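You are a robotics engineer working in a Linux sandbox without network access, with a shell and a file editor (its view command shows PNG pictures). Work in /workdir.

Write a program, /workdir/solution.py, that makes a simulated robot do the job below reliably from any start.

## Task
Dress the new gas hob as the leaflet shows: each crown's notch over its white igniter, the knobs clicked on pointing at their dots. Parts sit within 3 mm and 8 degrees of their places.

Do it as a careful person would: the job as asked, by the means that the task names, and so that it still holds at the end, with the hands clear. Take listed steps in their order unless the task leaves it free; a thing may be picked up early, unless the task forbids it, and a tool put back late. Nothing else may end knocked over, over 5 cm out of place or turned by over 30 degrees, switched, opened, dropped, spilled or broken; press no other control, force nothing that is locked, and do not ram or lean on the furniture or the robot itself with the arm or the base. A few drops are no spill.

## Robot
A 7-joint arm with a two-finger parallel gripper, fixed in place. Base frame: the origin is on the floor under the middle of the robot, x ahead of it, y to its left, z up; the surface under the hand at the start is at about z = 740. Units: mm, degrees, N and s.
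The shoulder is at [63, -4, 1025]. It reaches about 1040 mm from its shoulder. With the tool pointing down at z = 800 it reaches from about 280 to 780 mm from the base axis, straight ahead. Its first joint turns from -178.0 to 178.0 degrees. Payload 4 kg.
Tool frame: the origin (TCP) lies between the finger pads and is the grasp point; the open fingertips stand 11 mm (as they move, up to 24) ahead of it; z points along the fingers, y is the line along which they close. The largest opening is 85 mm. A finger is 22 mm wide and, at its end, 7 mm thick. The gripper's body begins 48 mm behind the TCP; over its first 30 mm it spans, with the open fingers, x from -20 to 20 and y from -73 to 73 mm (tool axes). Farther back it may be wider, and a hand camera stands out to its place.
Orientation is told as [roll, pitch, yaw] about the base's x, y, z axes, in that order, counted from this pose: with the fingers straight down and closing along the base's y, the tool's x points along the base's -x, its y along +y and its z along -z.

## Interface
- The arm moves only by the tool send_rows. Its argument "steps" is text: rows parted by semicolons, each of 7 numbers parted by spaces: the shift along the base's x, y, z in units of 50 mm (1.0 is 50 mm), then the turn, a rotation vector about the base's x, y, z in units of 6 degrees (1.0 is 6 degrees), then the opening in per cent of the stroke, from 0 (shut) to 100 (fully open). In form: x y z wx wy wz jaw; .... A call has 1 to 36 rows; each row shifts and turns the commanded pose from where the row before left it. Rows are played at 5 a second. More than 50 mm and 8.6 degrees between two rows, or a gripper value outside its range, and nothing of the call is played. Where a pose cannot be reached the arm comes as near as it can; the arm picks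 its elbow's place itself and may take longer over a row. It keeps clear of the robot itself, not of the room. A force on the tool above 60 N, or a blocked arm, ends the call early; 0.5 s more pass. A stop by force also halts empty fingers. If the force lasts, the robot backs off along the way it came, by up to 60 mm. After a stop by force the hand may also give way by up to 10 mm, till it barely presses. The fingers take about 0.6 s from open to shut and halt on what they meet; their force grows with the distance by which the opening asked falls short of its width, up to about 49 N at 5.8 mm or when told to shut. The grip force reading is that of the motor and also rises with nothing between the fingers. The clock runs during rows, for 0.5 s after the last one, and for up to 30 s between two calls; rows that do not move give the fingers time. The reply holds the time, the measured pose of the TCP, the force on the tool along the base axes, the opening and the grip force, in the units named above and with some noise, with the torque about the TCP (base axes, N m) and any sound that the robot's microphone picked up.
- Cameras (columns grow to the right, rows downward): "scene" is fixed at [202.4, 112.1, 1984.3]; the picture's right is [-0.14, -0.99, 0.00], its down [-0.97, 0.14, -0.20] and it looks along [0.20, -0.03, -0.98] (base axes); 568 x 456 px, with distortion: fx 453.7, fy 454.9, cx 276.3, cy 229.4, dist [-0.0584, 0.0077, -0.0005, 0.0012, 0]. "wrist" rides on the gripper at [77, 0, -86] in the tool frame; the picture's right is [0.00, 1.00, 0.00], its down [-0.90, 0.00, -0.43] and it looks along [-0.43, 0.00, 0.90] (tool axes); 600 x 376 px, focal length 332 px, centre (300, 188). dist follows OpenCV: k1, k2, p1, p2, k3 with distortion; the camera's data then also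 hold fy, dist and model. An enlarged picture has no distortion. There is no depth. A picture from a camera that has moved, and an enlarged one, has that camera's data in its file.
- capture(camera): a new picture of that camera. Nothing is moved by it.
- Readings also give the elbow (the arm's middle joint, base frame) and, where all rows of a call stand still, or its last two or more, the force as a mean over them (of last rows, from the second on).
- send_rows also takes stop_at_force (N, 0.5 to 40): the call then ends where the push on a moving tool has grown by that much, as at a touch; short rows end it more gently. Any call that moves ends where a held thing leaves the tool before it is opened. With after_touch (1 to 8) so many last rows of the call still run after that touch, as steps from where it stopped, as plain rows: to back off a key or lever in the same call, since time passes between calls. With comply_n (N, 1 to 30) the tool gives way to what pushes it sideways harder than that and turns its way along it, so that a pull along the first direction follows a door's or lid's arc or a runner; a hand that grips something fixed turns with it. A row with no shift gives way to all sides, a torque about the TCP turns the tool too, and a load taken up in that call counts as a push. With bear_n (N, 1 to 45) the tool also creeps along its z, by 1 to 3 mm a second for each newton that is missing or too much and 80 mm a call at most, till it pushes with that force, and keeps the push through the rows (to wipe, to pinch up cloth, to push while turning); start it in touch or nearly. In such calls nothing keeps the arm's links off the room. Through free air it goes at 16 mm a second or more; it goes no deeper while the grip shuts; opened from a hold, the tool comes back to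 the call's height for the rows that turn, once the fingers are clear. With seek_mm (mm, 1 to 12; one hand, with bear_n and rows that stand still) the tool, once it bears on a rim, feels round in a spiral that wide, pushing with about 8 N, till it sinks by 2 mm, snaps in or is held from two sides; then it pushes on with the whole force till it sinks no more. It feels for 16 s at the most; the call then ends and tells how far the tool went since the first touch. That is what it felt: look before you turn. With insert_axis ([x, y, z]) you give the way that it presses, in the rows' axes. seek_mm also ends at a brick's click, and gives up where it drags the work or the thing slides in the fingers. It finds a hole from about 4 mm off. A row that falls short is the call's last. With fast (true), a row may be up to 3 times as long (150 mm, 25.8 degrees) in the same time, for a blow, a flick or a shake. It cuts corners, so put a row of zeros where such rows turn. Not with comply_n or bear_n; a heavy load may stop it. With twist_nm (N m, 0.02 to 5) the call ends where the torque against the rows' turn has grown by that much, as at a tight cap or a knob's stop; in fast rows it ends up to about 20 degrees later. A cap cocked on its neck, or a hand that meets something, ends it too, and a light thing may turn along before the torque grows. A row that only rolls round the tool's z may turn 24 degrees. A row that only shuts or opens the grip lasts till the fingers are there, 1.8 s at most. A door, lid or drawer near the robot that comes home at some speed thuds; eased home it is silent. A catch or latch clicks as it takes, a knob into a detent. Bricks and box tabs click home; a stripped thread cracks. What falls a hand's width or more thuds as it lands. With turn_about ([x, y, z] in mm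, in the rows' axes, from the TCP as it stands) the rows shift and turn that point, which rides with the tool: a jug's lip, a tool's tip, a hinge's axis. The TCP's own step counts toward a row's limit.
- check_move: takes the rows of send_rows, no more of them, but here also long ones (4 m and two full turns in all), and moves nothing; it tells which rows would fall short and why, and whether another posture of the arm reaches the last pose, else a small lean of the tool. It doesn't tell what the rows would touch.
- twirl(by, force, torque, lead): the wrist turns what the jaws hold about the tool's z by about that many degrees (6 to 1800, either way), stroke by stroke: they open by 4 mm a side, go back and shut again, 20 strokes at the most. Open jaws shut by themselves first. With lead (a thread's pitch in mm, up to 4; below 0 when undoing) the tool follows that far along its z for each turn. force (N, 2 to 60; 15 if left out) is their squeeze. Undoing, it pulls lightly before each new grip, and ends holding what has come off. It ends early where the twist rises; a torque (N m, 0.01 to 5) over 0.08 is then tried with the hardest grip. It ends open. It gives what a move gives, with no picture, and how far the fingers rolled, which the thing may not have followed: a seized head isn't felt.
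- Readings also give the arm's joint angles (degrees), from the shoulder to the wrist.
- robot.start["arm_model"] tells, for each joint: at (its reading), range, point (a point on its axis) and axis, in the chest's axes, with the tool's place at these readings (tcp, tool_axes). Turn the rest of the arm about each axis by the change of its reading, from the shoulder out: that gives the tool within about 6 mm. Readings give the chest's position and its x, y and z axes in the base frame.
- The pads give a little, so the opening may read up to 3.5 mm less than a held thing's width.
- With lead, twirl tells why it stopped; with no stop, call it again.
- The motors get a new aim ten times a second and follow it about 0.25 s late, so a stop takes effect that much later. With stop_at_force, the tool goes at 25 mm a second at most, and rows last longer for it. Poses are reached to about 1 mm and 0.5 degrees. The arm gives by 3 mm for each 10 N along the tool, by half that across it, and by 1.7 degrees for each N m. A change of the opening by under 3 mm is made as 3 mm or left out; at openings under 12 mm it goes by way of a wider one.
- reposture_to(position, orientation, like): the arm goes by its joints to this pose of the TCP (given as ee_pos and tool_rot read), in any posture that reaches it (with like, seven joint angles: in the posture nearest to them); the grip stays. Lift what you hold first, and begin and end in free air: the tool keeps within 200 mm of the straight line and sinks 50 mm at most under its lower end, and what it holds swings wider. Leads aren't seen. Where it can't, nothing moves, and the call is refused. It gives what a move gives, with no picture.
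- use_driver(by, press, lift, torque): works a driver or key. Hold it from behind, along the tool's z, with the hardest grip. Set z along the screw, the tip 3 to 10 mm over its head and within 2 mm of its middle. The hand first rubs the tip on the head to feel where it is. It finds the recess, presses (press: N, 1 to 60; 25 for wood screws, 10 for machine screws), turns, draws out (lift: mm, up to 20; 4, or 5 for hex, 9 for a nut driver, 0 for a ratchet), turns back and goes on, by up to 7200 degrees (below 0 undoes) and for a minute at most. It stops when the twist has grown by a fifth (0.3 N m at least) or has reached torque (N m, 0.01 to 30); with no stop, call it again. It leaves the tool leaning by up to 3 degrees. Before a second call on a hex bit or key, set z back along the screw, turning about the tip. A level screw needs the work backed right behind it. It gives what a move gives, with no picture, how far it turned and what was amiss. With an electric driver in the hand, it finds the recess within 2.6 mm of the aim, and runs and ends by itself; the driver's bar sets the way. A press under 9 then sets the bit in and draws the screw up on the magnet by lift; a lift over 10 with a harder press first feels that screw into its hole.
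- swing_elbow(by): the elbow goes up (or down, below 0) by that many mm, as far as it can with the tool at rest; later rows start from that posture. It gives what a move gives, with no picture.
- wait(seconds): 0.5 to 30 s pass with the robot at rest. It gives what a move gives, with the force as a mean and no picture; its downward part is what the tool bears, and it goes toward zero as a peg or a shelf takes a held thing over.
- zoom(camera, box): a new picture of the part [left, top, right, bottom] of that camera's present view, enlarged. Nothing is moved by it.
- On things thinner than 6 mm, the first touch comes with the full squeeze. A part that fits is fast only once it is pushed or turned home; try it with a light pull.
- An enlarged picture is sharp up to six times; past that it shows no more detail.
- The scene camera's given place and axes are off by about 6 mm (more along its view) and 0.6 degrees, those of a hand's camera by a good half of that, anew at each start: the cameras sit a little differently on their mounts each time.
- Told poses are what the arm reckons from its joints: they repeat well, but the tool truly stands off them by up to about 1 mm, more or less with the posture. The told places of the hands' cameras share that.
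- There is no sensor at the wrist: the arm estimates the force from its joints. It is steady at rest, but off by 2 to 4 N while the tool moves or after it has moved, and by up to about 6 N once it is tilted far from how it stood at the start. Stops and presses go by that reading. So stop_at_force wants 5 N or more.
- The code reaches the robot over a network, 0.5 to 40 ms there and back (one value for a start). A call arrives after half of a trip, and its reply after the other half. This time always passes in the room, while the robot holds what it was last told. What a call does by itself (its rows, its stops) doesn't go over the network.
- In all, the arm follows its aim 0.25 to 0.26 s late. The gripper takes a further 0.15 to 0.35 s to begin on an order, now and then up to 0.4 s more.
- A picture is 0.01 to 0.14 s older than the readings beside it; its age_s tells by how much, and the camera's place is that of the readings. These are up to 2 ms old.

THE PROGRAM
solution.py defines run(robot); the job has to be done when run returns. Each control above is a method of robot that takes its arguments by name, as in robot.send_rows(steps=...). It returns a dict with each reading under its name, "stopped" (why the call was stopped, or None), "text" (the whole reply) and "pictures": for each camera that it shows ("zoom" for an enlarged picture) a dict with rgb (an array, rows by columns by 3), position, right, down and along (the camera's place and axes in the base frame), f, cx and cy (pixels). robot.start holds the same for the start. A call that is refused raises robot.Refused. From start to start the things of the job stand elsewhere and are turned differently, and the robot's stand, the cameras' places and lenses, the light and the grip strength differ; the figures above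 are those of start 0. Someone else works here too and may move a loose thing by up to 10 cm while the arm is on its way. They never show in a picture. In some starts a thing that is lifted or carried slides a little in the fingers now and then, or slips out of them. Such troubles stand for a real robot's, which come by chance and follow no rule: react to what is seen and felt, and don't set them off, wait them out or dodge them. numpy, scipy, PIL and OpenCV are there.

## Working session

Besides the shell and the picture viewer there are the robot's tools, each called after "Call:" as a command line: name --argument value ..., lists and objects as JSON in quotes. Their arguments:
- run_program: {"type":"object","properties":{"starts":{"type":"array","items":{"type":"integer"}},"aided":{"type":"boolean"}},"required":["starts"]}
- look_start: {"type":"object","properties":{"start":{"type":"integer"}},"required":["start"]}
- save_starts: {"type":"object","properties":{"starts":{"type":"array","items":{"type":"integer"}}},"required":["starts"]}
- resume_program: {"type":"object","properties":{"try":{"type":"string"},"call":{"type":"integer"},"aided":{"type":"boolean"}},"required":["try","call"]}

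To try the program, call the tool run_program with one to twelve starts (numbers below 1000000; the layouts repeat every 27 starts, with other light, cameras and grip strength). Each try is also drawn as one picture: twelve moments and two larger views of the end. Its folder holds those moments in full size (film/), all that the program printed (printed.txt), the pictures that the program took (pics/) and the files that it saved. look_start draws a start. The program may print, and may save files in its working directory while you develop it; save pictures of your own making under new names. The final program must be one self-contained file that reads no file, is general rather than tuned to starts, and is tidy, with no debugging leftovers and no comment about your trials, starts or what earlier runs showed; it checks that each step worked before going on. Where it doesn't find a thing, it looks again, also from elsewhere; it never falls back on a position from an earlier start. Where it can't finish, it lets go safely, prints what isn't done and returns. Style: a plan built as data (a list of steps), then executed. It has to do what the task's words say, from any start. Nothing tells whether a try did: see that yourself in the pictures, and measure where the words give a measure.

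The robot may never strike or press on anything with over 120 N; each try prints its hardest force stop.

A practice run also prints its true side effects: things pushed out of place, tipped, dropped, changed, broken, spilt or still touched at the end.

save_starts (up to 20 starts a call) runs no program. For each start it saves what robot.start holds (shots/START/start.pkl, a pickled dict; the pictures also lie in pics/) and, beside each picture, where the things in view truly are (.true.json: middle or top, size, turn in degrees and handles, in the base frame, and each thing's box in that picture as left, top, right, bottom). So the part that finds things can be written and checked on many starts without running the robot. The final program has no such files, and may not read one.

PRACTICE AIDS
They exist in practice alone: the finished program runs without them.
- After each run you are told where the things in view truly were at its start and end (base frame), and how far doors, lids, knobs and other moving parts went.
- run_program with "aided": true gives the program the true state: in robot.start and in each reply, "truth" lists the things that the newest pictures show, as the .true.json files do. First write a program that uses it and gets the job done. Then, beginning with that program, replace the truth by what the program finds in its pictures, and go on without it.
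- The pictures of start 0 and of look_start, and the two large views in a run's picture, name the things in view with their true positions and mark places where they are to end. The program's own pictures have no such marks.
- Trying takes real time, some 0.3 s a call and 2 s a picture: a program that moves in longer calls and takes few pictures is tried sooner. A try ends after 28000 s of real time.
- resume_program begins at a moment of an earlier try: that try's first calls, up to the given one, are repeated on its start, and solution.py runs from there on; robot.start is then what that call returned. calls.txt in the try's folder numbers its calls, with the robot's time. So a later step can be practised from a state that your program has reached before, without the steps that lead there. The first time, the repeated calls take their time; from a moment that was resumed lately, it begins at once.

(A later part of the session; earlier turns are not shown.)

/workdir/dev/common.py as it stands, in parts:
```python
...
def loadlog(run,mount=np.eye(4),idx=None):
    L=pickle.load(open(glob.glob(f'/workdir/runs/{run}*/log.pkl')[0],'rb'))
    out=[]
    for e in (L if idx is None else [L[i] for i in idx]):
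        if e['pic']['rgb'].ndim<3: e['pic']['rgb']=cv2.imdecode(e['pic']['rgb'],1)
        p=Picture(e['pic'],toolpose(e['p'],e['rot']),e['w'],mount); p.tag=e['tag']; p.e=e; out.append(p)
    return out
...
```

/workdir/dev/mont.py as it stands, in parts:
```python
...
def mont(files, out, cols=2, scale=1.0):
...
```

Call:
run_program --starts '[7]' --aided true

```text
start 7: the program ran to its end; ended at 33 s after 19 calls; force stops 0; side effects: none; picture: runs/009_start7/film.png
truly, at the start (base frame, mm): large burner crown middle [532.0, -305.0, 749.0], turned -156.0 degrees; small burner crown middle [658.0, -293.0, 749.0], turned -102.0 degrees; medium burner crown middle [357.0, -401.0, 749.0], turned -155.0 degrees; large burner cap middle [455.0, -524.0, 747.0], turned -177.0 degrees; small burner cap middle [321.0, -304.0, 747.0], turned 79.0 degrees; medium burner cap middle [548.0, -454.0, 747.0], turned -175.0 degrees; brass knob bezel middle [722.0, 59.0, 744.0], turned 107.0 degrees; brass knob bezel middle [757.0, -21.0, 744.0], turned 44.0 degrees; brass knob bezel middle [707.0, -143.0, 744.0], turned -159.0 degrees; pan support middle [457.0, 557.0, 763.0], turned 86.0 degrees; pan support middle [763.0, 450.0, 763.0], turned -65.0 degrees; pan support middle [796.0, 234.0, 763.0], turned -93.0 degrees; hob knob middle [708.0, -215.0, 752.0], turned -91.0 degrees; hob knob middle [760.0, -396.0, 752.0], turned 93.0 degrees; hob knob middle [692.0, -389.0, 752.0], turned 129.0 degrees; gas hob middle [491.0, 30.0, 772.0], turned -90.0 degrees
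truly, at the end (base frame, mm): large burner crown middle [532.0, -305.0, 749.0], turned -156.0 degrees; small burner crown middle [658.0, -293.0, 749.0], turned -102.0 degrees; medium burner crown middle [357.0, -401.0, 749.0], turned -155.0 degrees; large burner cap middle [455.0, -524.0, 747.0], turned -177.0 degrees; small burner cap middle [321.0, -304.0, 747.0], turned 79.0 degrees; medium burner cap middle [548.0, -454.0, 747.0], turned -175.0 degrees; brass knob bezel middle [722.0, 59.0, 744.0], turned 107.0 degrees; brass knob bezel middle [757.0, -21.0, 744.0], turned 44.0 degrees; brass knob bezel middle [707.0, -143.0, 744.0], turned -159.0 degrees; pan support middle [457.0, 557.0, 763.0], turned 86.0 degrees; pan support middle [763.0, 450.0, 763.0], turned -65.0 degrees; pan support middle [796.0, 234.0, 763.0], turned -93.0 degrees; hob knob middle [708.0, -215.0, 752.0], turned -91.0 degrees; hob knob middle [760.0, -396.0, 752.0], turned 93.0 degrees; hob knob middle [692.0, -389.0, 752.0], turned 129.0 degrees
```

```bash
cd /workdir; ls; ls src dev runs; cat src/a_head.py src/b_vision.py
```

```text
dev
pics
runs
shots
solution.py
src
start0
dev:
a.png
b.png
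c.png
cal0.pkl
common.py
hook.py
lib0.py
m1.py
m2.py
m3.py
m4.py
mont.py
reach.py
stats.py
t1.py

runs:
002_start0
003_start0
004_start0
005_start0
006_start0
007_start0
007_start1
007_start4
007_start7
008_start0
008_start1
008_start10
008_start11
008_start13
008_start4
008_start7
008_start8
009_start7

src:
a_head.py
b_vision.py
c_things.py
e_arm.py
"""Dresses the gas hob in the leaflet's order: crowns, caps, bezels, knobs, pan supports.

Lengths are in mm, angles in degrees, forces in N. Poses are 4 x 4 matrices.
"""
import math
from dataclasses import dataclass, field

import cv2
import numpy as np
from scipy.spatial.transform import Rotation

EDGE_CONTRAST = 0.07


# ---------------------------------------------------------------- poses

def frame(position=(0, 0, 0), rotation=np.eye(3)):
    pose = np.eye(4)
    pose[:3, :3], pose[:3, 3] = rotation, position
    return pose


def turn(x=0.0, y=0.0, z=0.0):
    """The pose that turns by this rotation vector."""
    return frame(rotation=Rotation.from_rotvec([x, y, z], degrees=True).as_matrix())


def shift(x=0.0, y=0.0, z=0.0):
    return frame((x, y, z))


def nudge(six):
    return shift(*six[:3]) @ turn(*six[3:6])


def inverse(pose):
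    return frame(-pose[:3, :3].T @ pose[:3, 3], pose[:3, :3].T)


def apply(pose, points):
    return np.asarray(points, float) @ pose[:3, :3].T + pose[:3, 3]


def wrap(angle, period=360.0):
    return (angle + period / 2) % period - period / 2


def heading(pose):
    return math.degrees(math.atan2(pose[1, 0] - pose[0, 1], pose[0, 0] + pose[1, 1]))


def lean(pose):
    return math.degrees(math.acos(np.clip(pose[2, 2], -1, 1)))


def corners(low, high):
    return np.array([[x, y, z] for x in (low[0], high[0]) for y in (low[1], high[1])
                     for z in (low[2], high[2])], float)


def tip_reach(width):
    """How far the fingertips stand ahead of the TCP at this opening."""
    return 23.6 + 0.078 * width - 0.00264 * width ** 2


def finger_boxes(width):
    """Corners, in the tool frame, of boxes that enclose the fingers and their links."""
    tip, half = tip_reach(width), width / 2
    boxes = [corners((-12.5, half - 1.5, tip - 42), (12.5, half + 9, tip + 1.5)),
             corners((-9, half, tip - 42), (9, half + 17, tip - 4)),
             corners((-21, half - 2, tip - 75), (21, half + 34, tip - 42))]
    return boxes + [box * [1, -1, 1] for box in boxes]


# ---------------------------------------------------------------- pictures and edge fitting

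def camera_pose(raw):
    axes = np.array([raw["right"], raw["down"], raw["along"]], float).T
    return frame(raw["position"], Rotation.from_matrix(axes).as_matrix())


class Picture:
    """A wrist picture with its camera: pose (camera to base), focal length and centre."""

    def __init__(self, raw, tool, width, mount=np.eye(4)):
        self.rgb = np.asarray(raw["rgb"])[..., :3].astype(np.float32)
        self.f, self.centre = float(raw["f"]), np.array([raw["cx"], raw["cy"]], float) - 0.5
        self.told = camera_pose(raw)
        self.pose, self.tool = self.told @ mount, tool
        self.log = np.log(cv2.GaussianBlur(self.rgb, (0, 0), 0.7) + 20.0)
        self.free = np.ones(self.rgb.shape[:2], np.uint8)
        for box in finger_boxes(width):
            self.hide(apply(tool, box))

    def project(self, points, pose=None):
        pose = self.pose if pose is None else pose
        c = (points - pose[:3, 3]) @ pose[:3, :3]
        return self.centre + self.f * c[..., :2] / np.maximum(c[..., 2:], 5.0)

    def hide(self, points):
        """Leaves the outline of these base-frame points out of every fit."""
        outline = cv2.convexHull(np.clip(self.project(points), -2e4, 2e4).astype(np.int32))
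        cv2.fillConvexPoly(self.free, outline, 0)

    def shows(self, pixels):
        return sample(self.free, pixels, cv2.INTER_NEAREST) > 0

    def edges(self, pixels, normals, reach):
        """Offsets and strengths of the colour edges within reach pixels along each normal."""
        span = int(min(reach, 60)) + 3
        steps = np.arange(-span, span + 1, dtype=float)
        line = pixels[:, None] + steps[:, None] * normals[:, None]
        along = normals[:, None, ::-1] * [1, -1]
        values = sum(sample(self.log, line + k * along) for k in (-1.2, 0, 1.2)) / 3
        slope = values[:, 2:] - values[:, :-2]
        grey = slope.mean(2, keepdims=True)
        size = np.sqrt(grey[..., 0] ** 2 + ((slope - grey) ** 2).sum(2))
        seen = self.shows(line)
        before, here, after = size[:, :-2], size[:, 1:-1], size[:, 2:]
        peak = (here > before) & (here >= after) & seen[:, :-4] & seen[:, 4:]
        shift = 0.5 * (before - after) / np.minimum(before - 2 * here + after, -1e-6)
        strength = np.where(peak, here ** 2 / (here ** 2 + EDGE_CONTRAST ** 2), 0.0)
        return steps[2:-2] + np.clip(shift, -0.5, 0.5), strength


def sample(image, pixels, mode=cv2.INTER_LINEAR):
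    grid = np.asarray(pixels, np.float32)
    flat = grid.reshape(-1, 2)
    rows = np.concatenate([flat, np.zeros((-len(flat) % 1000, 2), np.float32)]).reshape(-1, 1000, 2)
    if not len(rows):
        return np.zeros(grid.shape[:-1] + image.shape[2:], image.dtype)
    values = cv2.remap(image, rows[..., 0], rows[..., 1], mode)
    return values.reshape((-1,) + image.shape[2:])[:len(flat)].reshape(grid.shape[:-1] + image.shape[2:])


class Shape:
    """Edge points with their tangents, and the solids that can hide them."""

    def __init__(self):
        self.points, self.tangents, self.solids = np.zeros((0, 3)), np.zeros((0, 3)), []

    def add(self, points, tangents):
        self.points = np.vstack([self.points, points])
        self.tangents = np.vstack([self.tangents, tangents])

    def circle(self, radius, z, at=(0, 0), skip=None):
        count = int(np.clip(radius * 3, 16, 72))
        angle = (np.arange(count) + 0.5) * 2 * np.pi / count
        cos, sin = np.cos(angle), np.sin(angle)
        points = np.c_[at[0] + radius * cos, at[1] + radius * sin, np.full(count, z)]
        keep = np.ones(count, bool) if skip is None else ~skip(points)
        self.add(points[keep], np.c_[-sin, cos, 0 * cos][keep])

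    def path(self, stops, spacing=2.0):
        for start, end in zip(np.array(stops[:-1], float), np.array(stops[1:], float)):
            length = np.linalg.norm(end - start)
            count = max(2, round(length / spacing))
            share = (np.arange(count)[:, None] + 1) / (count + 1)
            self.add(start + share * (end - start), np.tile((end - start) / length, (count, 1)))

    def lathe(self, profile, at=(0, 0), edges=None, cut=None):
        """A turned solid from its (radius, z) outline; its first `edges` corners show as edges."""
        for radius, z in profile[:edges]:
            if radius > 0:
                self.circle(radius, z, at, cut)

        def holds(points):
            radius, z = np.hypot(points[..., 0] - at[0], points[..., 1] - at[1]), points[..., 2]
            inside = np.zeros(z.shape, bool)
            for (r0, z0), (r1, z1) in zip(profile, profile[1:] + profile[:1]):
                if z0 != z1:
                    inside ^= ((z0 > z) != (z1 > z)) & (radius < r0 + (z - z0) * (r1 - r0) / (z1 - z0))
            return inside if cut is None else inside & ~cut(points)
        self.solids.append(holds)

    def block(self, low, high):
        self.solids.append(lambda points: ((points > low) & (points < high)).all(-1))

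    def seen_from(self, eye, chosen):
        """Those of the chosen edge points that the shape itself doesn't hide from the eye."""
        points = self.points[chosen]
        way = eye - points
        way /= np.linalg.norm(way, axis=1, keepdims=True)
        rays = points[:, None] + np.geomspace(0.3, 60, 22)[:, None] * way[:, None]
        hidden = np.zeros(len(points), bool)
        for holds in self.solids:
            hidden |= holds(rays).any(1)
        return chosen[~hidden]


class Sighting:
    """The edges that one picture offers near a shape, which place(x) sets in the camera's frame."""

    def __init__(self, picture, shape, place, x, slack):
        def pixels_of(points, values):
            return picture.project(apply(place(values), points), np.eye(4))
        ahead = apply(place(x), shape.points)[:, 2]
        chosen = np.flatnonzero((ahead > 20) & picture.shows(pixels_of(shape.points, x)))
        chosen = shape.seen_from(inverse(place(x))[:3, 3], chosen)
        self.points = shape.points[chosen]
        self.pixels = pixels_of(self.points, x)
        run = pixels_of(self.points + 0.1 * shape.tangents[chosen], x) - self.pixels
        normals = run[:, ::-1] * [1, -1] / np.maximum(np.linalg.norm(run, axis=1, keepdims=True), 1e-9)
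        self.slopes = np.stack([((pixels_of(self.points, x + step) - self.pixels) * normals).sum(1) / 1e-3
                                for step in np.eye(len(x)) * 1e-3], 1)
        self.spread = np.maximum(slack * picture.f / ahead[chosen], 0.6)[:, None]
        self.offsets, self.strength = picture.edges(self.pixels, normals, 3 * self.spread.max(initial=1))

    def pull(self, change):
        """For each edge point, where the picture wants it and how surely."""
        miss = (self.offsets - (self.slopes @ change)[:, None]) / self.spread
        weight = self.strength * np.exp(-0.5 * miss ** 2)
        total = weight.sum(1)
        return (weight * self.offsets).sum(1) / (total + 1e-9), total, weight.max(1)


def fit(views, doubt, slacks, start=None):
    """Fits the values x that lay each (picture, shape, place) onto its picture's edges.

    doubt is each value's likely distance from zero; slacks are the shrinking search widths.
    Returns x, the share of edge points that found an edge, and their number.
    """
    prior = np.diag(1 / np.asarray(doubt, float) ** 2)
    x = np.zeros(len(doubt)) if start is None else np.array(start, float)
    for slack in slacks:
        sightings = [Sighting(*view, x, slack) for view in views]
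        change = np.zeros(len(x))
        for _ in range(8):
            matrix, vector = prior.copy(), -prior @ x
            for sighting in sightings:
                aim, total, _ = sighting.pull(change)
                weighed = sighting.slopes.T * (total / (total + 0.25) / (2 * sighting.spread[:, 0]) ** 2)
                matrix += weighed @ sighting.slopes
                vector += weighed @ aim
            change = np.linalg.solve(matrix, vector)
        x = x + change
    found = np.concatenate([sighting.pull(change)[2] for sighting in sightings])
    return x, float(found.mean()) if len(found) else 0.0, len(found)
```

```bash
cd /workdir; cat src/c_things.py src/e_arm.py; cat dev/hook.py dev/common.py dev/t1.py dev/mont.py
```

```text
# ---------------------------------------------------------------- the hob and its parts
# The hob's frame lies on its plate, x along the burners and y toward the back. A part's frame
# lies under its middle and is parallel to the hob's once the part is in place.

PLATE_HALF, PLATE_HEIGHT = (280.0, 145.5), 44.0
BURNERS = {"large": (-178.0, 46.0), "small": (0.0, 46.0), "medium": (178.0, 46.0)}
CROWN_RADII = {"large": 32.0, "small": 22.0, "medium": 27.0}
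SPINDLES = {"left": (-85.0, -100.0), "middle": (0.0, -100.0), "right": (85.0, -100.0)}
FOOT = 77.0
LEAFLET = (210.0, 96.0, 265.0)      # half width, half depth and height of the tent card


class Solid:
    """A convex obstacle, given by its face planes."""

    def __init__(self, pose, normals, offsets):
        self.normals = np.asarray(normals, float) @ pose[:3, :3].T
        self.offsets = np.asarray(offsets, float) + self.normals @ pose[:3, 3]

    @classmethod
    def box(cls, pose, low, high):
        return cls(pose, np.vstack([np.eye(3), -np.eye(3)]), np.r_[high, np.negative(low)])

    @classmethod
    def post(cls, pose, radius, height):
        angle = np.arange(12) * np.pi / 6
        normals = np.vstack([np.c_[np.cos(angle), np.sin(angle), 0 * angle], [0, 0, 1], [0, 0, -1]])
        return cls(pose, normals, [radius] * 12 + [height, 0])

    def clearance(self, points):
        return float((points @ self.normals.T - self.offsets).max(1).min())


def clearance(points, solids):
    return min((solid.clearance(points) for solid in solids), default=math.inf)


def crown_shape(radius):
    shape, bore, spigot = Shape(), radius - 13.6, radius - 9
    shape.lathe([(radius, 9), (radius, 19), (bore + 1, 19), (bore, 18), (bore, 0), (spigot - 1, 0),
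                 (spigot, 1), (spigot, 9)], edges=5,
                cut=lambda points: (points[..., 1] < 6.3 - radius) & (abs(points[..., 0]) < 3.98))
    rim, root = -math.sqrt(radius ** 2 - 16), 6.3 - radius
    shape.path([(4, rim, 19), (4, root, 19), (-4, root, 19), (-4, rim, 19)], 0.8)
    return shape


def cap_shape(radius):
    shape = Shape()
    shape.lathe([(radius, 9.5), (radius, 12), (radius - 2, 13.3), (0, 15), (0, 0), (radius - 15, 0),
                 (radius - 15, 9.5)], edges=2)
    return shape


def bezel_shape():
    shape = Shape()
    shape.lathe([(23, 0), (23, 6.5), (22.5, 7), (10.9, 7), (9.9, 6), (9.9, 0)])
    return shape


def knob_shape():
    shape = Shape()
    shape.lathe([(18, 0), (18, 23), (16.5, 24.5), (0, 24.5), (0, 0)])
    shape.path([(1.6, 2, 24.7), (1.6, 16, 24.7), (-1.6, 16, 24.7), (-1.6, 2, 24.7), (1.6, 2, 24.7)], 1.0)
    return shape


def support_bars():
    """Corner pairs of the four frame bars and the four prongs."""
    bars = [apply(turn(z=90 * side), bar) for side in range(4)
            for bar in ([(72, -82, 27), (82, 82, 36.5)], [(22, -3.5, 36.5), (82, 3.5, 46.5)])]
    return [(bar.min(0), bar.max(0)) for bar in bars]


def support_shape():
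    side, shape = Shape(), Shape()
    for sign in (1, -1):
        for z in (27.3, 36.2):
            side.path([(81.7, 5 * sign, z), (81.7, 81 * sign, z)], 6)
            side.path([(72.3, 5 * sign, z), (72.3, 71 * sign, z)], 6)
        for z in (36.8, 46.2):
            side.path([(23, 3.3 * sign, z), (71, 3.3 * sign, z)], 5)
    for quarter in range(4):
        pose = turn(z=90 * quarter)
        shape.add(apply(pose, side.points), apply(pose, side.tangents))
    for low, high in support_bars():
        shape.block(low + 0.35, high - 0.35)
    return shape


def hob_shape():
    shape = Shape()
    for size, (x, y) in BURNERS.items():
        outer, inner = CROWN_RADII[size] + 3, CROWN_RADII[size] - 8.6
        shape.lathe([(outer, 0), (outer, 9.5), (outer - 0.5, 10), (inner + 1, 10), (inner, 9), (inner, 0)], (x, y))
        for dx, dy, _ in corners((-FOOT, -FOOT, 0), (FOOT, FOOT, 0))[::2]:
            shape.lathe([(8.5, 0), (8.5, 5.6), (8.1, 6), (6.25, 6), (5.25, 5), (5.25, 0)], (x + dx, y + dy))
    for x, y in SPINDLES.values():
        shape.lathe([(9.5, 0), (9.5, 5.5), (8, 7), (3, 7), (3, 20), (2, 21), (0, 21), (0, 0)], (x, y))
        shape.circle(2.8, 0.2, (x, y + 30))
    x, y = PLATE_HALF[0] - 1.3, PLATE_HALF[1] - 1.2
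    shape.path([(x, y, 0), (-x, y, 0), (-x, -y, 0), (x, -y, 0), (x, y, 0)], 8)
    return shape


def hob_solids(hob):
    solids = [Solid.box(hob, (-PLATE_HALF[0], -PLATE_HALF[1], -PLATE_HEIGHT), (*PLATE_HALF, 0))]
    for size, (x, y) in BURNERS.items():
        solids.append(Solid.post(hob @ shift(x, y), CROWN_RADII[size] + 3, 10))
        solids.append(Solid.post(hob @ shift(x, y - CROWN_RADII[size] + 3.5), 2.5, 19))
    for x, y in SPINDLES.values():
        solids += [Solid.post(hob @ shift(x, y), 9.5, 7), Solid.post(hob @ shift(x, y), 3, 21)]
    return solids


def leaflet_solid(pose):
    """The leaflet's frame lies at the middle of its front bottom edge, y toward its back."""
    half, depth, height = LEAFLET
    front, back = np.array([[0, -height, depth], [0, height, depth]]) / math.hypot(depth, height)
    return Solid(pose, [front, back, (1, 0, 0), (-1, 0, 0), (0, 0, 1)],
                 [0, 2 * depth * back[1], half, half, height])


@dataclass(eq=False)
class Kind:
    name: str
    family: str
    shape: Shape
    radius: float
    height: float
    hold_above: float       # the fingertips stay above this height of the part
    period: float           # the turn after which it looks the same; 0 if it is round
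    rings: tuple = ()       # (radius, height) of the circles by which it is spotted

    def solids(self, pose):
        if self.family == "support":
            return [Solid.box(pose, (*low[:2], 0 if low[2] < 30 else low[2]), high) for low, high in support_bars()]
        return [Solid.post(pose, self.radius, self.height)]

    def outline(self):
        """Points that enclose the part."""
        if self.family == "support":
            edge = [(82, along, z) for along in np.linspace(-82, 82, 12) for z in (27, 46.5)] + [(80, 80, 0)]
            return np.vstack([apply(turn(z=90 * quarter), edge) for quarter in range(4)])
        return np.vstack([ring(self.radius, z, 16) for z in (0, self.height)] + [[0, 0, 0]])


def ring(radius, z, count=36):
    angle = np.arange(count) * 2 * np.pi / count
    return np.c_[radius * np.cos(angle), radius * np.sin(angle), np.full(count, z)]


CROWNS = {size: Kind(f"{size} crown", "crown", crown_shape(r), r, 19, 10.5, 360, ((r, 19), (r - 13, 19)))
          for size, r in CROWN_RADII.items()}
CAPS = {size: Kind(f"{size} cap", "cap", cap_shape(r + 1), r + 1, 15, 7.5, 0, ((r + 1, 11.5),))
        for size, r in CROWN_RADII.items()}
BEZEL = Kind("bezel", "bezel", bezel_shape(), 23, 7, 1.5, 0, ((23, 7), (10.4, 7)))
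KNOB = Kind("knob", "knob", knob_shape(), 18, 24.5, 5, 360, ((17.5, 24),))
SUPPORT = Kind("pan support", "support", support_shape(), 116, 46.5, 33.5, 90)
ROUND_KINDS = [*CROWNS.values(), *CAPS.values(), BEZEL, KNOB]
HOB = hob_shape()


# ---------------------------------------------------------------- the arm

SHOULDER = np.array([60.0, 0.0, 1025.0])
UPPER_ARM, FOREARM, HAND = 420.8, 314.4, 309.5
STROKE = 85.3
DOWN = frame(rotation=np.diag([-1.0, 1.0, -1.0]))
CAMERA, CAMERA_LINE = np.array([77.0, 0.0, -86.0]), np.array([-0.429, 0.0, 0.903])
CAMERA_PLUMB = 25.4     # the tilt at which the wrist camera looks straight down


class Trouble(Exception):
    """Something didn't work as planned."""


def attitude(yaw, tilt=0.0):
    """Fingers down, tipped by tilt toward the camera's side."""
    return turn(z=yaw) @ turn(y=tilt) @ DOWN


def azimuth(point):
    return math.degrees(math.atan2(point[1] - SHOULDER[1], point[0] - SHOULDER[0]))


def distance_out(point):
    return math.hypot(point[0] - SHOULDER[0], point[1] - SHOULDER[1])


def twist(tool):
    """The hand's turn away from the middle of its range, where the camera is on the far side."""
    return wrap(heading(tool @ DOWN) - azimuth(tool[:3, 3]) - 180)


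def posture(tool, spare=0.0):
    """Joint angles for this pose with the elbow up, or None if it is out of comfortable reach."""
    wrist = tool[:3, 3] - HAND * tool[:3, 2] - SHOULDER
    span = np.linalg.norm(wrist)
    if not 255 + spare < span < 731 - spare or abs(twist(tool)) > 165 - spare:
        return None
    elbow = math.acos((span ** 2 - UPPER_ARM ** 2 - FOREARM ** 2) / (2 * UPPER_ARM * FOREARM))
    rise = math.asin(wrist[2] / span) + math.atan2(FOREARM * math.sin(elbow), UPPER_ARM + FOREARM * math.cos(elbow))
    swing, pitch, elbow = math.degrees(math.atan2(wrist[1], wrist[0])), 90 - math.degrees(rise), math.degrees(elbow)
    hand = (turn(y=-pitch - elbow) @ turn(z=-swing) @ tool @ turn(z=180))[:3, :3]
    roll, bend, spin = np.degrees([math.atan2(hand[1, 2], hand[0, 2]), math.acos(np.clip(hand[2, 2], -1, 1)),
                                   math.atan2(hand[2, 1], -hand[2, 0])])
    if not 12 < bend < 114 - spare / 2 or abs(roll) > 100 or abs(swing) > 150:
        return None
    return [swing, pitch, 0.0, elbow, float(-roll), float(bend), float(-spin)]


def hand_points(width):
    """Points on the fingers, the gripper, the camera and the wrist, in the tool frame."""
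    def grid(xs, ys, zs):
        return np.array(np.meshgrid(xs, ys, zs)).reshape(3, -1).T
    tip, half = tip_reach(width), width / 2
    side = np.vstack([grid(np.linspace(-11, 11, 5), [half, half + 7], tip - np.array([0, 6, 14, 24, 38])),
                      grid([-7, 0, 7], [half + 15], tip - np.array([7, 16, 26, 38])),
                      grid([-20, -7, 7, 20], [half + 10, half + 21, half + 32], tip - np.array([44, 58, 74])),
                      grid([-20, 0, 20], [0, 20, 40, 62], [-48, -78]),
                      grid([45, 65, 85, 105], [8, 26], [-68, -92, -116])])
    wrist = [ring(radius, z, 12) for radius, z in ((42, -85), (46, -115), (72, -145), (72, -185), (50, -230),
                                                   (55, -280), (55, -330))]
    return np.vstack([side, side * [1, -1, 1], *wrist])


def between(start, goal, share, arc=False):
    """The pose this share of the way along a straight line, or an arc about the shoulder."""
    position = start[:3, 3] + share * (goal[:3, 3] - start[:3, 3])
    spin = 0.0
    if arc:
        swing = azimuth(goal[:3, 3]) - azimuth(start[:3, 3])
        spin = twist(goal) - twist(start) + swing
        out = distance_out(start[:3, 3]) * (1 - share) + distance_out(goal[:3, 3]) * share
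        position[:2] = SHOULDER[:2] + apply(turn(z=azimuth(start[:3, 3]) + share * swing), (out, 0, 0))[:2]
    rest = Rotation.from_matrix((inverse(start) @ turn(z=-spin) @ goal)[:3, :3]).as_rotvec(degrees=True)
    return frame(position, (turn(z=share * spin) @ start @ turn(*(share * rest)))[:3, :3])


def gap(start, goal):
    """The shift and the rotation vector from one pose to another."""
    return (goal[:3, 3] - start[:3, 3],
            Rotation.from_matrix(goal[:3, :3] @ start[:3, :3].T).as_rotvec(degrees=True))


def leg(start, goal, pace, arc=False, ease=True):
    """Poses for the rows of one leg, at most pace mm and 8 degrees apart, easing in and out."""
    marks = [between(start, goal, share, arc) for share in np.linspace(0, 1, 7)]
    steps = [gap(a, b) for a, b in zip(marks, marks[1:])]
    rows = 6 * max(max(np.linalg.norm(move) / pace, np.linalg.norm(spin) / 8) for move, spin in steps)
    count = max(1, math.ceil(rows + (2 if ease and rows > 0.4 else 0)))
    speeds = np.minimum(np.minimum(np.arange(count), np.arange(count)[::-1]) + 1, 3) if ease else np.ones(count)
    return [between(start, goal, share, arc) for share in np.cumsum(speeds) / speeds.sum()]


class Arm:
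    def __init__(self, robot):
        self.robot, self.jaw = robot, 100.0
        self.read(robot.start)
        self.from_camera = inverse(camera_pose(robot.start["pictures"]["wrist"])) @ self.pose
        self.mount = np.eye(4)      # the wrist camera's true pose in its told one

    def read(self, reply):
        rotation = Rotation.from_euler("xyz", reply["tool_rot"], degrees=True).as_matrix()
        self.state, self.width = reply, reply["grip_width"]
        self.pose = frame(reply["ee_pos"], rotation) @ DOWN

    def play(self, poses, **options):
        """Leads the tool through the poses; returns why it stopped early, if it did."""
        rows = []
        for start, goal in zip([self.pose] + poses, poses):
            move, spin = gap(start, goal)
            rows.append(" ".join(f"{value:.4f}" for value in (*move / 50, *spin / 6, self.jaw)))
        for batch in np.array_split(rows, math.ceil(len(rows) / 36)):
            self.read(self.robot.send_rows(steps=";".join(batch), **options))
            if self.state["stopped"]:
                return self.state["stopped"]
        return None

    def line(self, goal, pace=30.0):
        return self.play(leg(self.pose, goal, pace) + [goal])

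    def feel(self, goal, force, pace=4.0):
        """Moves straight until the push has grown by force; tells whether it was stopped."""
        return self.play(leg(self.pose, goal, pace, ease=False), stop_at_force=force) is not None

    def open(self, width):
        self.jaw = float(np.clip(100 * width / STROKE, 0, 100))
        self.play([self.pose])

    def square_up(self):
        """Brings the elbow back up and the wrist into the middle of its range, at the same place."""
        tool, joints = self.pose, self.state["joint angles"]
        if abs(twist(tool)) > 120:
            tool = shift(*tool[:3, 3]) @ attitude(azimuth(tool[:3, 3]) + 180 + math.copysign(100, joints[6]))
        elif abs(joints[2]) < 30:
            return
        like = posture(tool)
        if like is not None:
            angles = Rotation.from_matrix((tool @ DOWN)[:3, :3]).as_euler("xyz", degrees=True)
            try:
                self.read(self.robot.reposture_to(position=tool[:3, 3].tolist(), orientation=angles.tolist(), like=like))
            except self.robot.Refused:
                pass

    def picture(self):
        raw = self.robot.capture(camera="wrist")["pictures"]["wrist"]
        self.pose = camera_pose(raw) @ self.from_camera
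        return Picture(raw, self.pose, self.width, self.mount)

    def close_up(self, whole, points):
        """An enlarged picture of these points, which the whole picture from this pose shows."""
        size = np.array(whole.rgb.shape[1::-1], float)
        pixels = np.clip(whole.project(points), 0, size)
        half = size / 2 * np.clip(((np.ptp(pixels, axis=0) + 16) / size).max(), 1 / 5, 1)
        middle = np.clip((pixels.min(0) + pixels.max(0)) / 2, half, size - half)
        reply = self.robot.zoom(camera="wrist", box=[int(round(v)) for v in (*(middle - half), *(middle + half))])
        return Picture(reply["pictures"]["zoom"], self.pose, self.width, self.mount)


def camera_over(point, distance, yaw, tilt):
    """The tool pose from which the wrist camera looks at the point."""
    pose = attitude(yaw, tilt)
    return shift(*(np.asarray(point) - apply(pose, CAMERA + distance * CAMERA_LINE))) @ pose


import pickle as _pickle, traceback as _tb
_LOG = []
class _Spy:
    def __init__(s, r): s.r = r; s.start = r.start; s.Refused = r.Refused; s.n = 0; s.l = r.start; s.f = open('trace.txt', 'w')
    def __getattr__(s, name):
        def call(**kw):
            s.n += 1
            r = getattr(s.r, name)(**kw)
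            if name in ('capture', 'zoom'):
                pic = dict(r['pictures'][kw['camera'] if name == 'capture' else 'zoom'])
                pic['rgb'] = cv2.imencode('.png', np.ascontiguousarray(pic['rgb']))[1]
                _LOG.append(dict(tag=f'{s.n}', pic=pic, p=s.l['ee_pos'], rot=s.l['tool_rot'], w=s.l['grip_width'], truth=r.get('truth'), cam=kw['camera']))
                print(s.n, name, len(_LOG) - 1, file=s.f)
            else:
                s.l = r
                extra = {k: v for k, v in r.items() if k not in ('stopped', 'text', 'clock', 'ee_pos', 'tool_rot', 'force', 'moment', 'grip_width', 'finger_force', 'joint angles', 'elbow', 'chest position', 'chest axes', 'pictures', 'truth', "joints allow a turn about the tool's z of")}
                print(s.n, r['clock'], name[:4], kw.get('steps', '').count(';') + 1, {k: v for k, v in kw.items() if k not in ('steps', 'like', 'position', 'orientation')} or '', r['ee_pos'], r['tool_rot'], 'F', r['force'], 'w', r['grip_width'], 'q', [round(q) for q in r['joint angles']], (r['stopped'] or '')[:110], extra or '', file=s.f)
            s.f.flush()
            return r
        return call
_run = run
def run(robot):
    global _SPY
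    _SPY = _Spy(robot)
    try:
        _run(_SPY)
    finally:
        _pickle.dump(_LOG, open('log.pkl', 'wb'))
def note(*a):
    print('   #', *[np.round(x, 2).tolist() if isinstance(x, (np.ndarray, float)) else x for x in a], file=_SPY.f)
import glob, pickle, json, sys
for f in sorted(glob.glob('/workdir/src/*.py')): exec(compile(open(f).read(),f,'exec'))
np.set_printoptions(precision=2,suppress=True,linewidth=200)
from mont import mont
DOWN_=np.diag([-1.,1.,-1.])
def toolpose(p,rot): return frame(p,Rotation.from_euler('xyz',rot,degrees=True).as_matrix()@DOWN_)
def loadlog(run,mount=np.eye(4),idx=None):
    L=pickle.load(open(glob.glob(f'/workdir/runs/{run}*/log.pkl')[0],'rb'))
    out=[]
    for e in (L if idx is None else [L[i] for i in idx]):
        if e['pic']['rgb'].ndim<3: e['pic']['rgb']=cv2.imdecode(e['pic']['rgb'],1)
        p=Picture(e['pic'],toolpose(e['p'],e['rot']),e['w'],mount); p.tag=e['tag']; p.e=e; out.append(p)
    return out
def draw(pic,items,scale=1):
    im=np.clip(pic.rgb[...,::-1],0,255).astype(np.uint8).copy(); im[pic.free==0]//=2
    im=cv2.resize(im,None,fx=scale,fy=scale,interpolation=cv2.INTER_CUBIC)
    for shape,pose in items:
        s=Sighting(pic,shape,lambda x:inverse(pic.pose)@pose,np.zeros(1),0.3)
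        for (u,v),g in zip(s.pixels,s.pull(np.zeros(1))[2]):
            cv2.circle(im,(int(((u+.5)*scale-.5)*16),int(((v+.5)*scale-.5)*16)),14,(0,255,0) if g>.3 else (0,0,255),-1,cv2.LINE_AA,4)
    return im
def heat(views,rr,zz,at=(0,0)):
    """edge response of circles (r,z); views: (pic,pose)"""
    H=np.zeros((len(zz),len(rr)))
    a=np.linspace(0,2*np.pi,90,endpoint=False)
    for pic,pose in views:
        gx=cv2.Sobel(pic.log,cv2.CV_32F,1,0)/4; gy=cv2.Sobel(pic.log,cv2.CV_32F,0,1)/4
        for i,z in enumerate(zz):
            P=np.stack([at[0]+rr[:,None]*np.cos(a),at[1]+rr[:,None]*np.sin(a),np.full((len(rr),90),z)],-1)
            px=pic.project(apply(pose,P)); t=np.roll(px,-1,1)-np.roll(px,1,1); t/=np.linalg.norm(t,axis=-1,keepdims=True)+1e-9
            g=np.linalg.norm(sample(gx,px)*t[...,1:]-sample(gy,px)*t[...,:1],axis=-1)*pic.shows(px)
            H[i]+=np.sqrt(g).mean(1)
    return H
def peaks(H,rr,zz,n=8):
    from scipy.ndimage import maximum_filter
    ii=np.argwhere(H==maximum_filter(H,5)); ii=sorted(ii,key=lambda k:-H[k[0],k[1]])[:n]
    return ' '.join('(%.2f,%.2f:%.2f)'%(rr[j],zz[i],H[i,j]) for i,j in ii)
def dimfit(build,d,free,pv,doubt,slacks,x=None,dd=1.5):
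    """pv: list of (pic, place(x)); fits x and dims"""
    d={k:v+1.234e-4*(i+1) for i,(k,v) in enumerate(d.items())}; n=len(doubt); x=np.zeros(n) if x is None else x.copy()
    prior=np.diag(np.r_[1/np.array(doubt,float)**2,np.full(len(free),1/dd**2)])
    for slack in slacks:
        S=build(d); dP=[]
        for k in free:
            S2=build({**d,k:d[k]+1e-6}); dP.append((S2.points-S.points)/1e-6)
        sts=[]
        for pic,place in pv:
            s=Sighting(pic,S,place,x,slack)
            if not len(s.points): continue
            idx=np.array([np.flatnonzero((S.points==q).all(1))[0] for q in s.points])
            pr=lambda Q:pic.project(apply(place(x),Q),np.eye(4))
            run=pr(s.points+.1*S.tangents[idx])-s.pixels; nn=run[:,::-1]*[1,-1]/np.linalg.norm(run,axis=1,keepdims=True)
            s.slopes=np.c_[s.slopes,np.stack([((pr(s.points+1e-3*q[idx])-s.pixels)*nn).sum(1)/1e-3 for q in dP],1)]
            sts.append(s)
        ch=np.zeros(n+len(free))
        for _ in range(10):
            M=prior.copy(); v=-prior@np.r_[x,np.zeros(len(free))]
            for s in sts:
                aim,t,_=s.pull(ch); W=s.slopes.T*(t/(t+.25)/(2*s.spread[:,0])**2); M+=W@s.slopes; v+=W@aim
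            ch=np.linalg.solve(M,v)
        x=x+ch[:n]
        for k,c in zip(free,ch[n:]): d[k]+=c
    return x,d,np.concatenate([s.pull(ch)[2] for s in sts]).mean()
def pd(d): print({k:round(float(v),2) for k,v in d.items()})
def run(robot):
    a=Arm(robot)
    a.line(shift(z=1120-a.pose[2,3])@a.pose); a.square_up()
    T=[]
    for az in (-90,-45,0,45,90):
        c=SHOULDER*[1,1,0]+apply(turn(z=az),(520,0,740))
        g=camera_over(c,600,az+180,CAMERA_PLUMB); a.play(leg(a.pose,g,48,True)+[g]); a.square_up(); a.picture(); T+=_LOG[-1]['truth']
    caps=sorted([t for t in T if 'cap' in t['name']],key=lambda t:np.hypot(*t['centre'][:2]))
    c=np.array(caps[0]['centre']); az=azimuth(c)
    if distance_out(c)<470 and abs(az)>45:
        g=camera_over(c,220,az+120,-48); h=shift(z=200)@g@turn(y=-30)
        a.play(leg(a.pose,h,48,True)); a.line(shift(z=60)@g); a.line(g); w=a.picture(); a.close_up(w,c+ring(35,0))
import sys, cv2, numpy as np
def mont(files, out, cols=2, scale=1.0):
    ims=[cv2.imread(f) if isinstance(f,str) else f for f in files]
    if scale!=1: ims=[cv2.resize(i,None,fx=scale,fy=scale,interpolation=cv2.INTER_AREA if scale<1 else cv2.INTER_CUBIC) for i in ims]
    h=max(i.shape[0] for i in ims); w=max(i.shape[1] for i in ims)
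    rows=(len(ims)+cols-1)//cols
    M=np.zeros((rows*h,cols*w,3),np.uint8)
    for k,i in enumerate(ims):
        M[k//cols*h:k//cols*h+i.shape[0],k%cols*w:k%cols*w+i.shape[1]]=i
    cv2.imwrite(out,M)
if __name__=="__main__":
    mont(sys.argv[4:],sys.argv[1],int(sys.argv[2]),float(sys.argv[3]))
```

```bash
cd /workdir; ls runs/009_start7 runs/009_start7/pics; cat runs/009_start7/trace.txt | cut -c1-200; cd dev; python -c "
from common import *
P=loadlog('009')
print(len(P))
mont([p.rgb[...,::-1].astype(np.uint8) for p in P],'a.png',2,1.0)
for t in P[0].e['truth']: print(t)
"
```

```text
runs/009_start7:
calls.txt
film
film.png
log.pkl
pics
printed.txt
solution.py
trace.txt

runs/009_start7/pics:
000_scene.json
000_scene.png
000_wrist.json
000_wrist.png
005_wrist.json
005_wrist.png
007_wrist.json
007_wrist.png
011_wrist.json
011_wrist.png
014_wrist.json
014_wrist.png
017_wrist.json
017_wrist.png
023_wrist.json
023_wrist.png
024_zoom.json
024_zoom.png
1 1.9 send 7  [456.7, -294.2, 1120.6] [-0.1, 0.0, 0.0] F [0.1, 0.1, -0.2] w 85.1 q [-24, 26, 24, 61, -10, 95, -136]  
2 4.5 repo 1  [456.3, -294.1, 1121.0] [0.1, -0.2, 43.4] F [0.1, -0.6, 0.3] w 85.1 q [-37, 26, -1, 60, 0, 95, -100]  
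3 7.6 send 13  [60.3, -487.3, 1228.8] [-0.1, 25.6, 90.1] F [0.0, -0.1, 0.2] w 85.1 q [-90, 6, 0, 72, 0, 76, 0]  
4 capture 0
5 10.4 send 11  [405.3, -343.8, 1228.5] [0.0, 25.6, 134.8] F [-0.6, -0.2, 0.4] w 85.1 q [-64, 7, -22, 71, 4, 76, -3]  
6 capture 1
7 13.2 send 11  [548.0, 1.0, 1229.4] [0.1, 25.6, -180.0] F [1.2, -1.0, -0.3] w 85.1 q [-33, 9, -42, 71, 10, 77, -7]  
8 15.8 repo 1  [548.1, 1.0, 1229.5] [0.3, 25.7, -179.9] F [0.3, 0.1, 0.4] w 85.1 q [0, 6, 0, 72, 0, 76, 0]  
9 capture 2
10 18.5 send 11  [404.1, 345.6, 1229.3] [-0.1, 25.5, -135.0] F [0.9, 0.7, 1.0] w 85.1 q [27, 8, -22, 71, 4, 77, -3]  
11 capture 3
12 21.8 send 11  [59.9, 488.7, 1229.3] [0.0, 25.3, -90.0] F [0.8, 1.1, 0.3] w 85.1 q [54, 10, -46, 70, 11, 78, -8]  
14 capture 4
15 25.6 send 30  [463.1, 252.0, 1144.6] [-0.1, -14.2, -166.8] F [0.7, 0.9, 0.1] w 85.1 q [24, 36, -13, 40, 2, 118, -22]  {'out of reach, approached as far as the arm can': 'row 12 (row 12: joint 6 at 
16 31.7 send 28  [287.9, -392.6, 869.4] [0.0, -48.0, 70.3] F [1.7, 3.0, 0.6] w 85.1 q [-67, 60, 21, 63, -37, 106, -19]  
17 33.2 send 5  [289.2, -394.5, 810.0] [-0.1, -48.1, 71.0] F [1.8, 1.5, 0.3] w 85.1 q [-67, 66, 20, 63, -38, 101, -16]  
18 capture 5
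19 zoom 6
7
{'name': 'large burner crown', 'centre': [532.0, -305.0, 749.0], 'size': [64.0, 64.0, 19.0], 'yaw': -156.0, 'tilt': 0, 'foot_top_z': [740.0, 759.0]}
{'name': 'small burner crown', 'centre': [658.0, -293.0, 749.0], 'size': [44.0, 43.0, 19.0], 'yaw': -102.0, 'tilt': 0, 'foot_top_z': [740.0, 759.0]}
{'name': 'medium burner crown', 'centre': [357.0, -401.0, 749.0], 'size': [54.0, 54.0, 19.0], 'yaw': -155.0, 'tilt': 0, 'foot_top_z': [740.0, 759.0]}
{'name': 'large burner cap', 'centre': [455.0, -524.0, 747.0], 'size': [66.0, 66.0, 15.0], 'yaw': -177.0, 'tilt': 0, 'foot_top_z': [740.0, 755.0]}
{'name': 'small burner cap', 'centre': [321.0, -304.0, 747.0], 'size': [46.0, 46.0, 15.0], 'yaw': 79.0, 'tilt': 0, 'foot_top_z': [740.0, 755.0]}
{'name': 'medium burner cap', 'centre': [548.0, -454.0, 747.0], 'size': [56.0, 56.0, 15.0], 'yaw': -175.0, 'tilt': 0, 'foot_top_z': [740.0, 755.0]}
{'name': 'brass knob bezel', 'centre': [722.0, 59.0, 744.0], 'size': [44.0, 44.0, 8.0], 'yaw': 107.0, 'tilt': 0, 'foot_top_z': [740.0, 748.0]}
{'name': 'brass knob bezel', 'centre': [757.0, -21.0, 744.0], 'size': [44.0, 44.0, 8.0], 'yaw': 44.0, 'tilt': 0, 'foot_top_z': [740.0, 748.0]}
{'name': 'brass knob bezel', 'centre': [707.0, -143.0, 744.0], 'size': [44.0, 44.0, 8.0], 'yaw': -159.0, 'tilt': 0, 'foot_top_z': [740.0, 748.0]}
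{'name': 'pan support', 'centre': [457.0, 557.0, 763.0], 'size': [164.0, 164.0, 47.0], 'yaw': 86.0, 'tilt': 0, 'foot_top_z': [740.0, 787.0]}
{'name': 'pan support', 'centre': [763.0, 450.0, 763.0], 'size': [164.0, 164.0, 47.0], 'yaw': -65.0, 'tilt': 0, 'foot_top_z': [740.0, 787.0]}
{'name': 'pan support', 'centre': [796.0, 234.0, 763.0], 'size': [164.0, 164.0, 47.0], 'yaw': -93.0, 'tilt': 0, 'foot_top_z': [740.0, 787.0]}
{'name': 'hob knob', 'centre': [708.0, -215.0, 752.0], 'size': [36.0, 36.0, 25.0], 'yaw': -91.0, 'tilt': 0, 'foot_top_z': [740.0, 765.0]}
```

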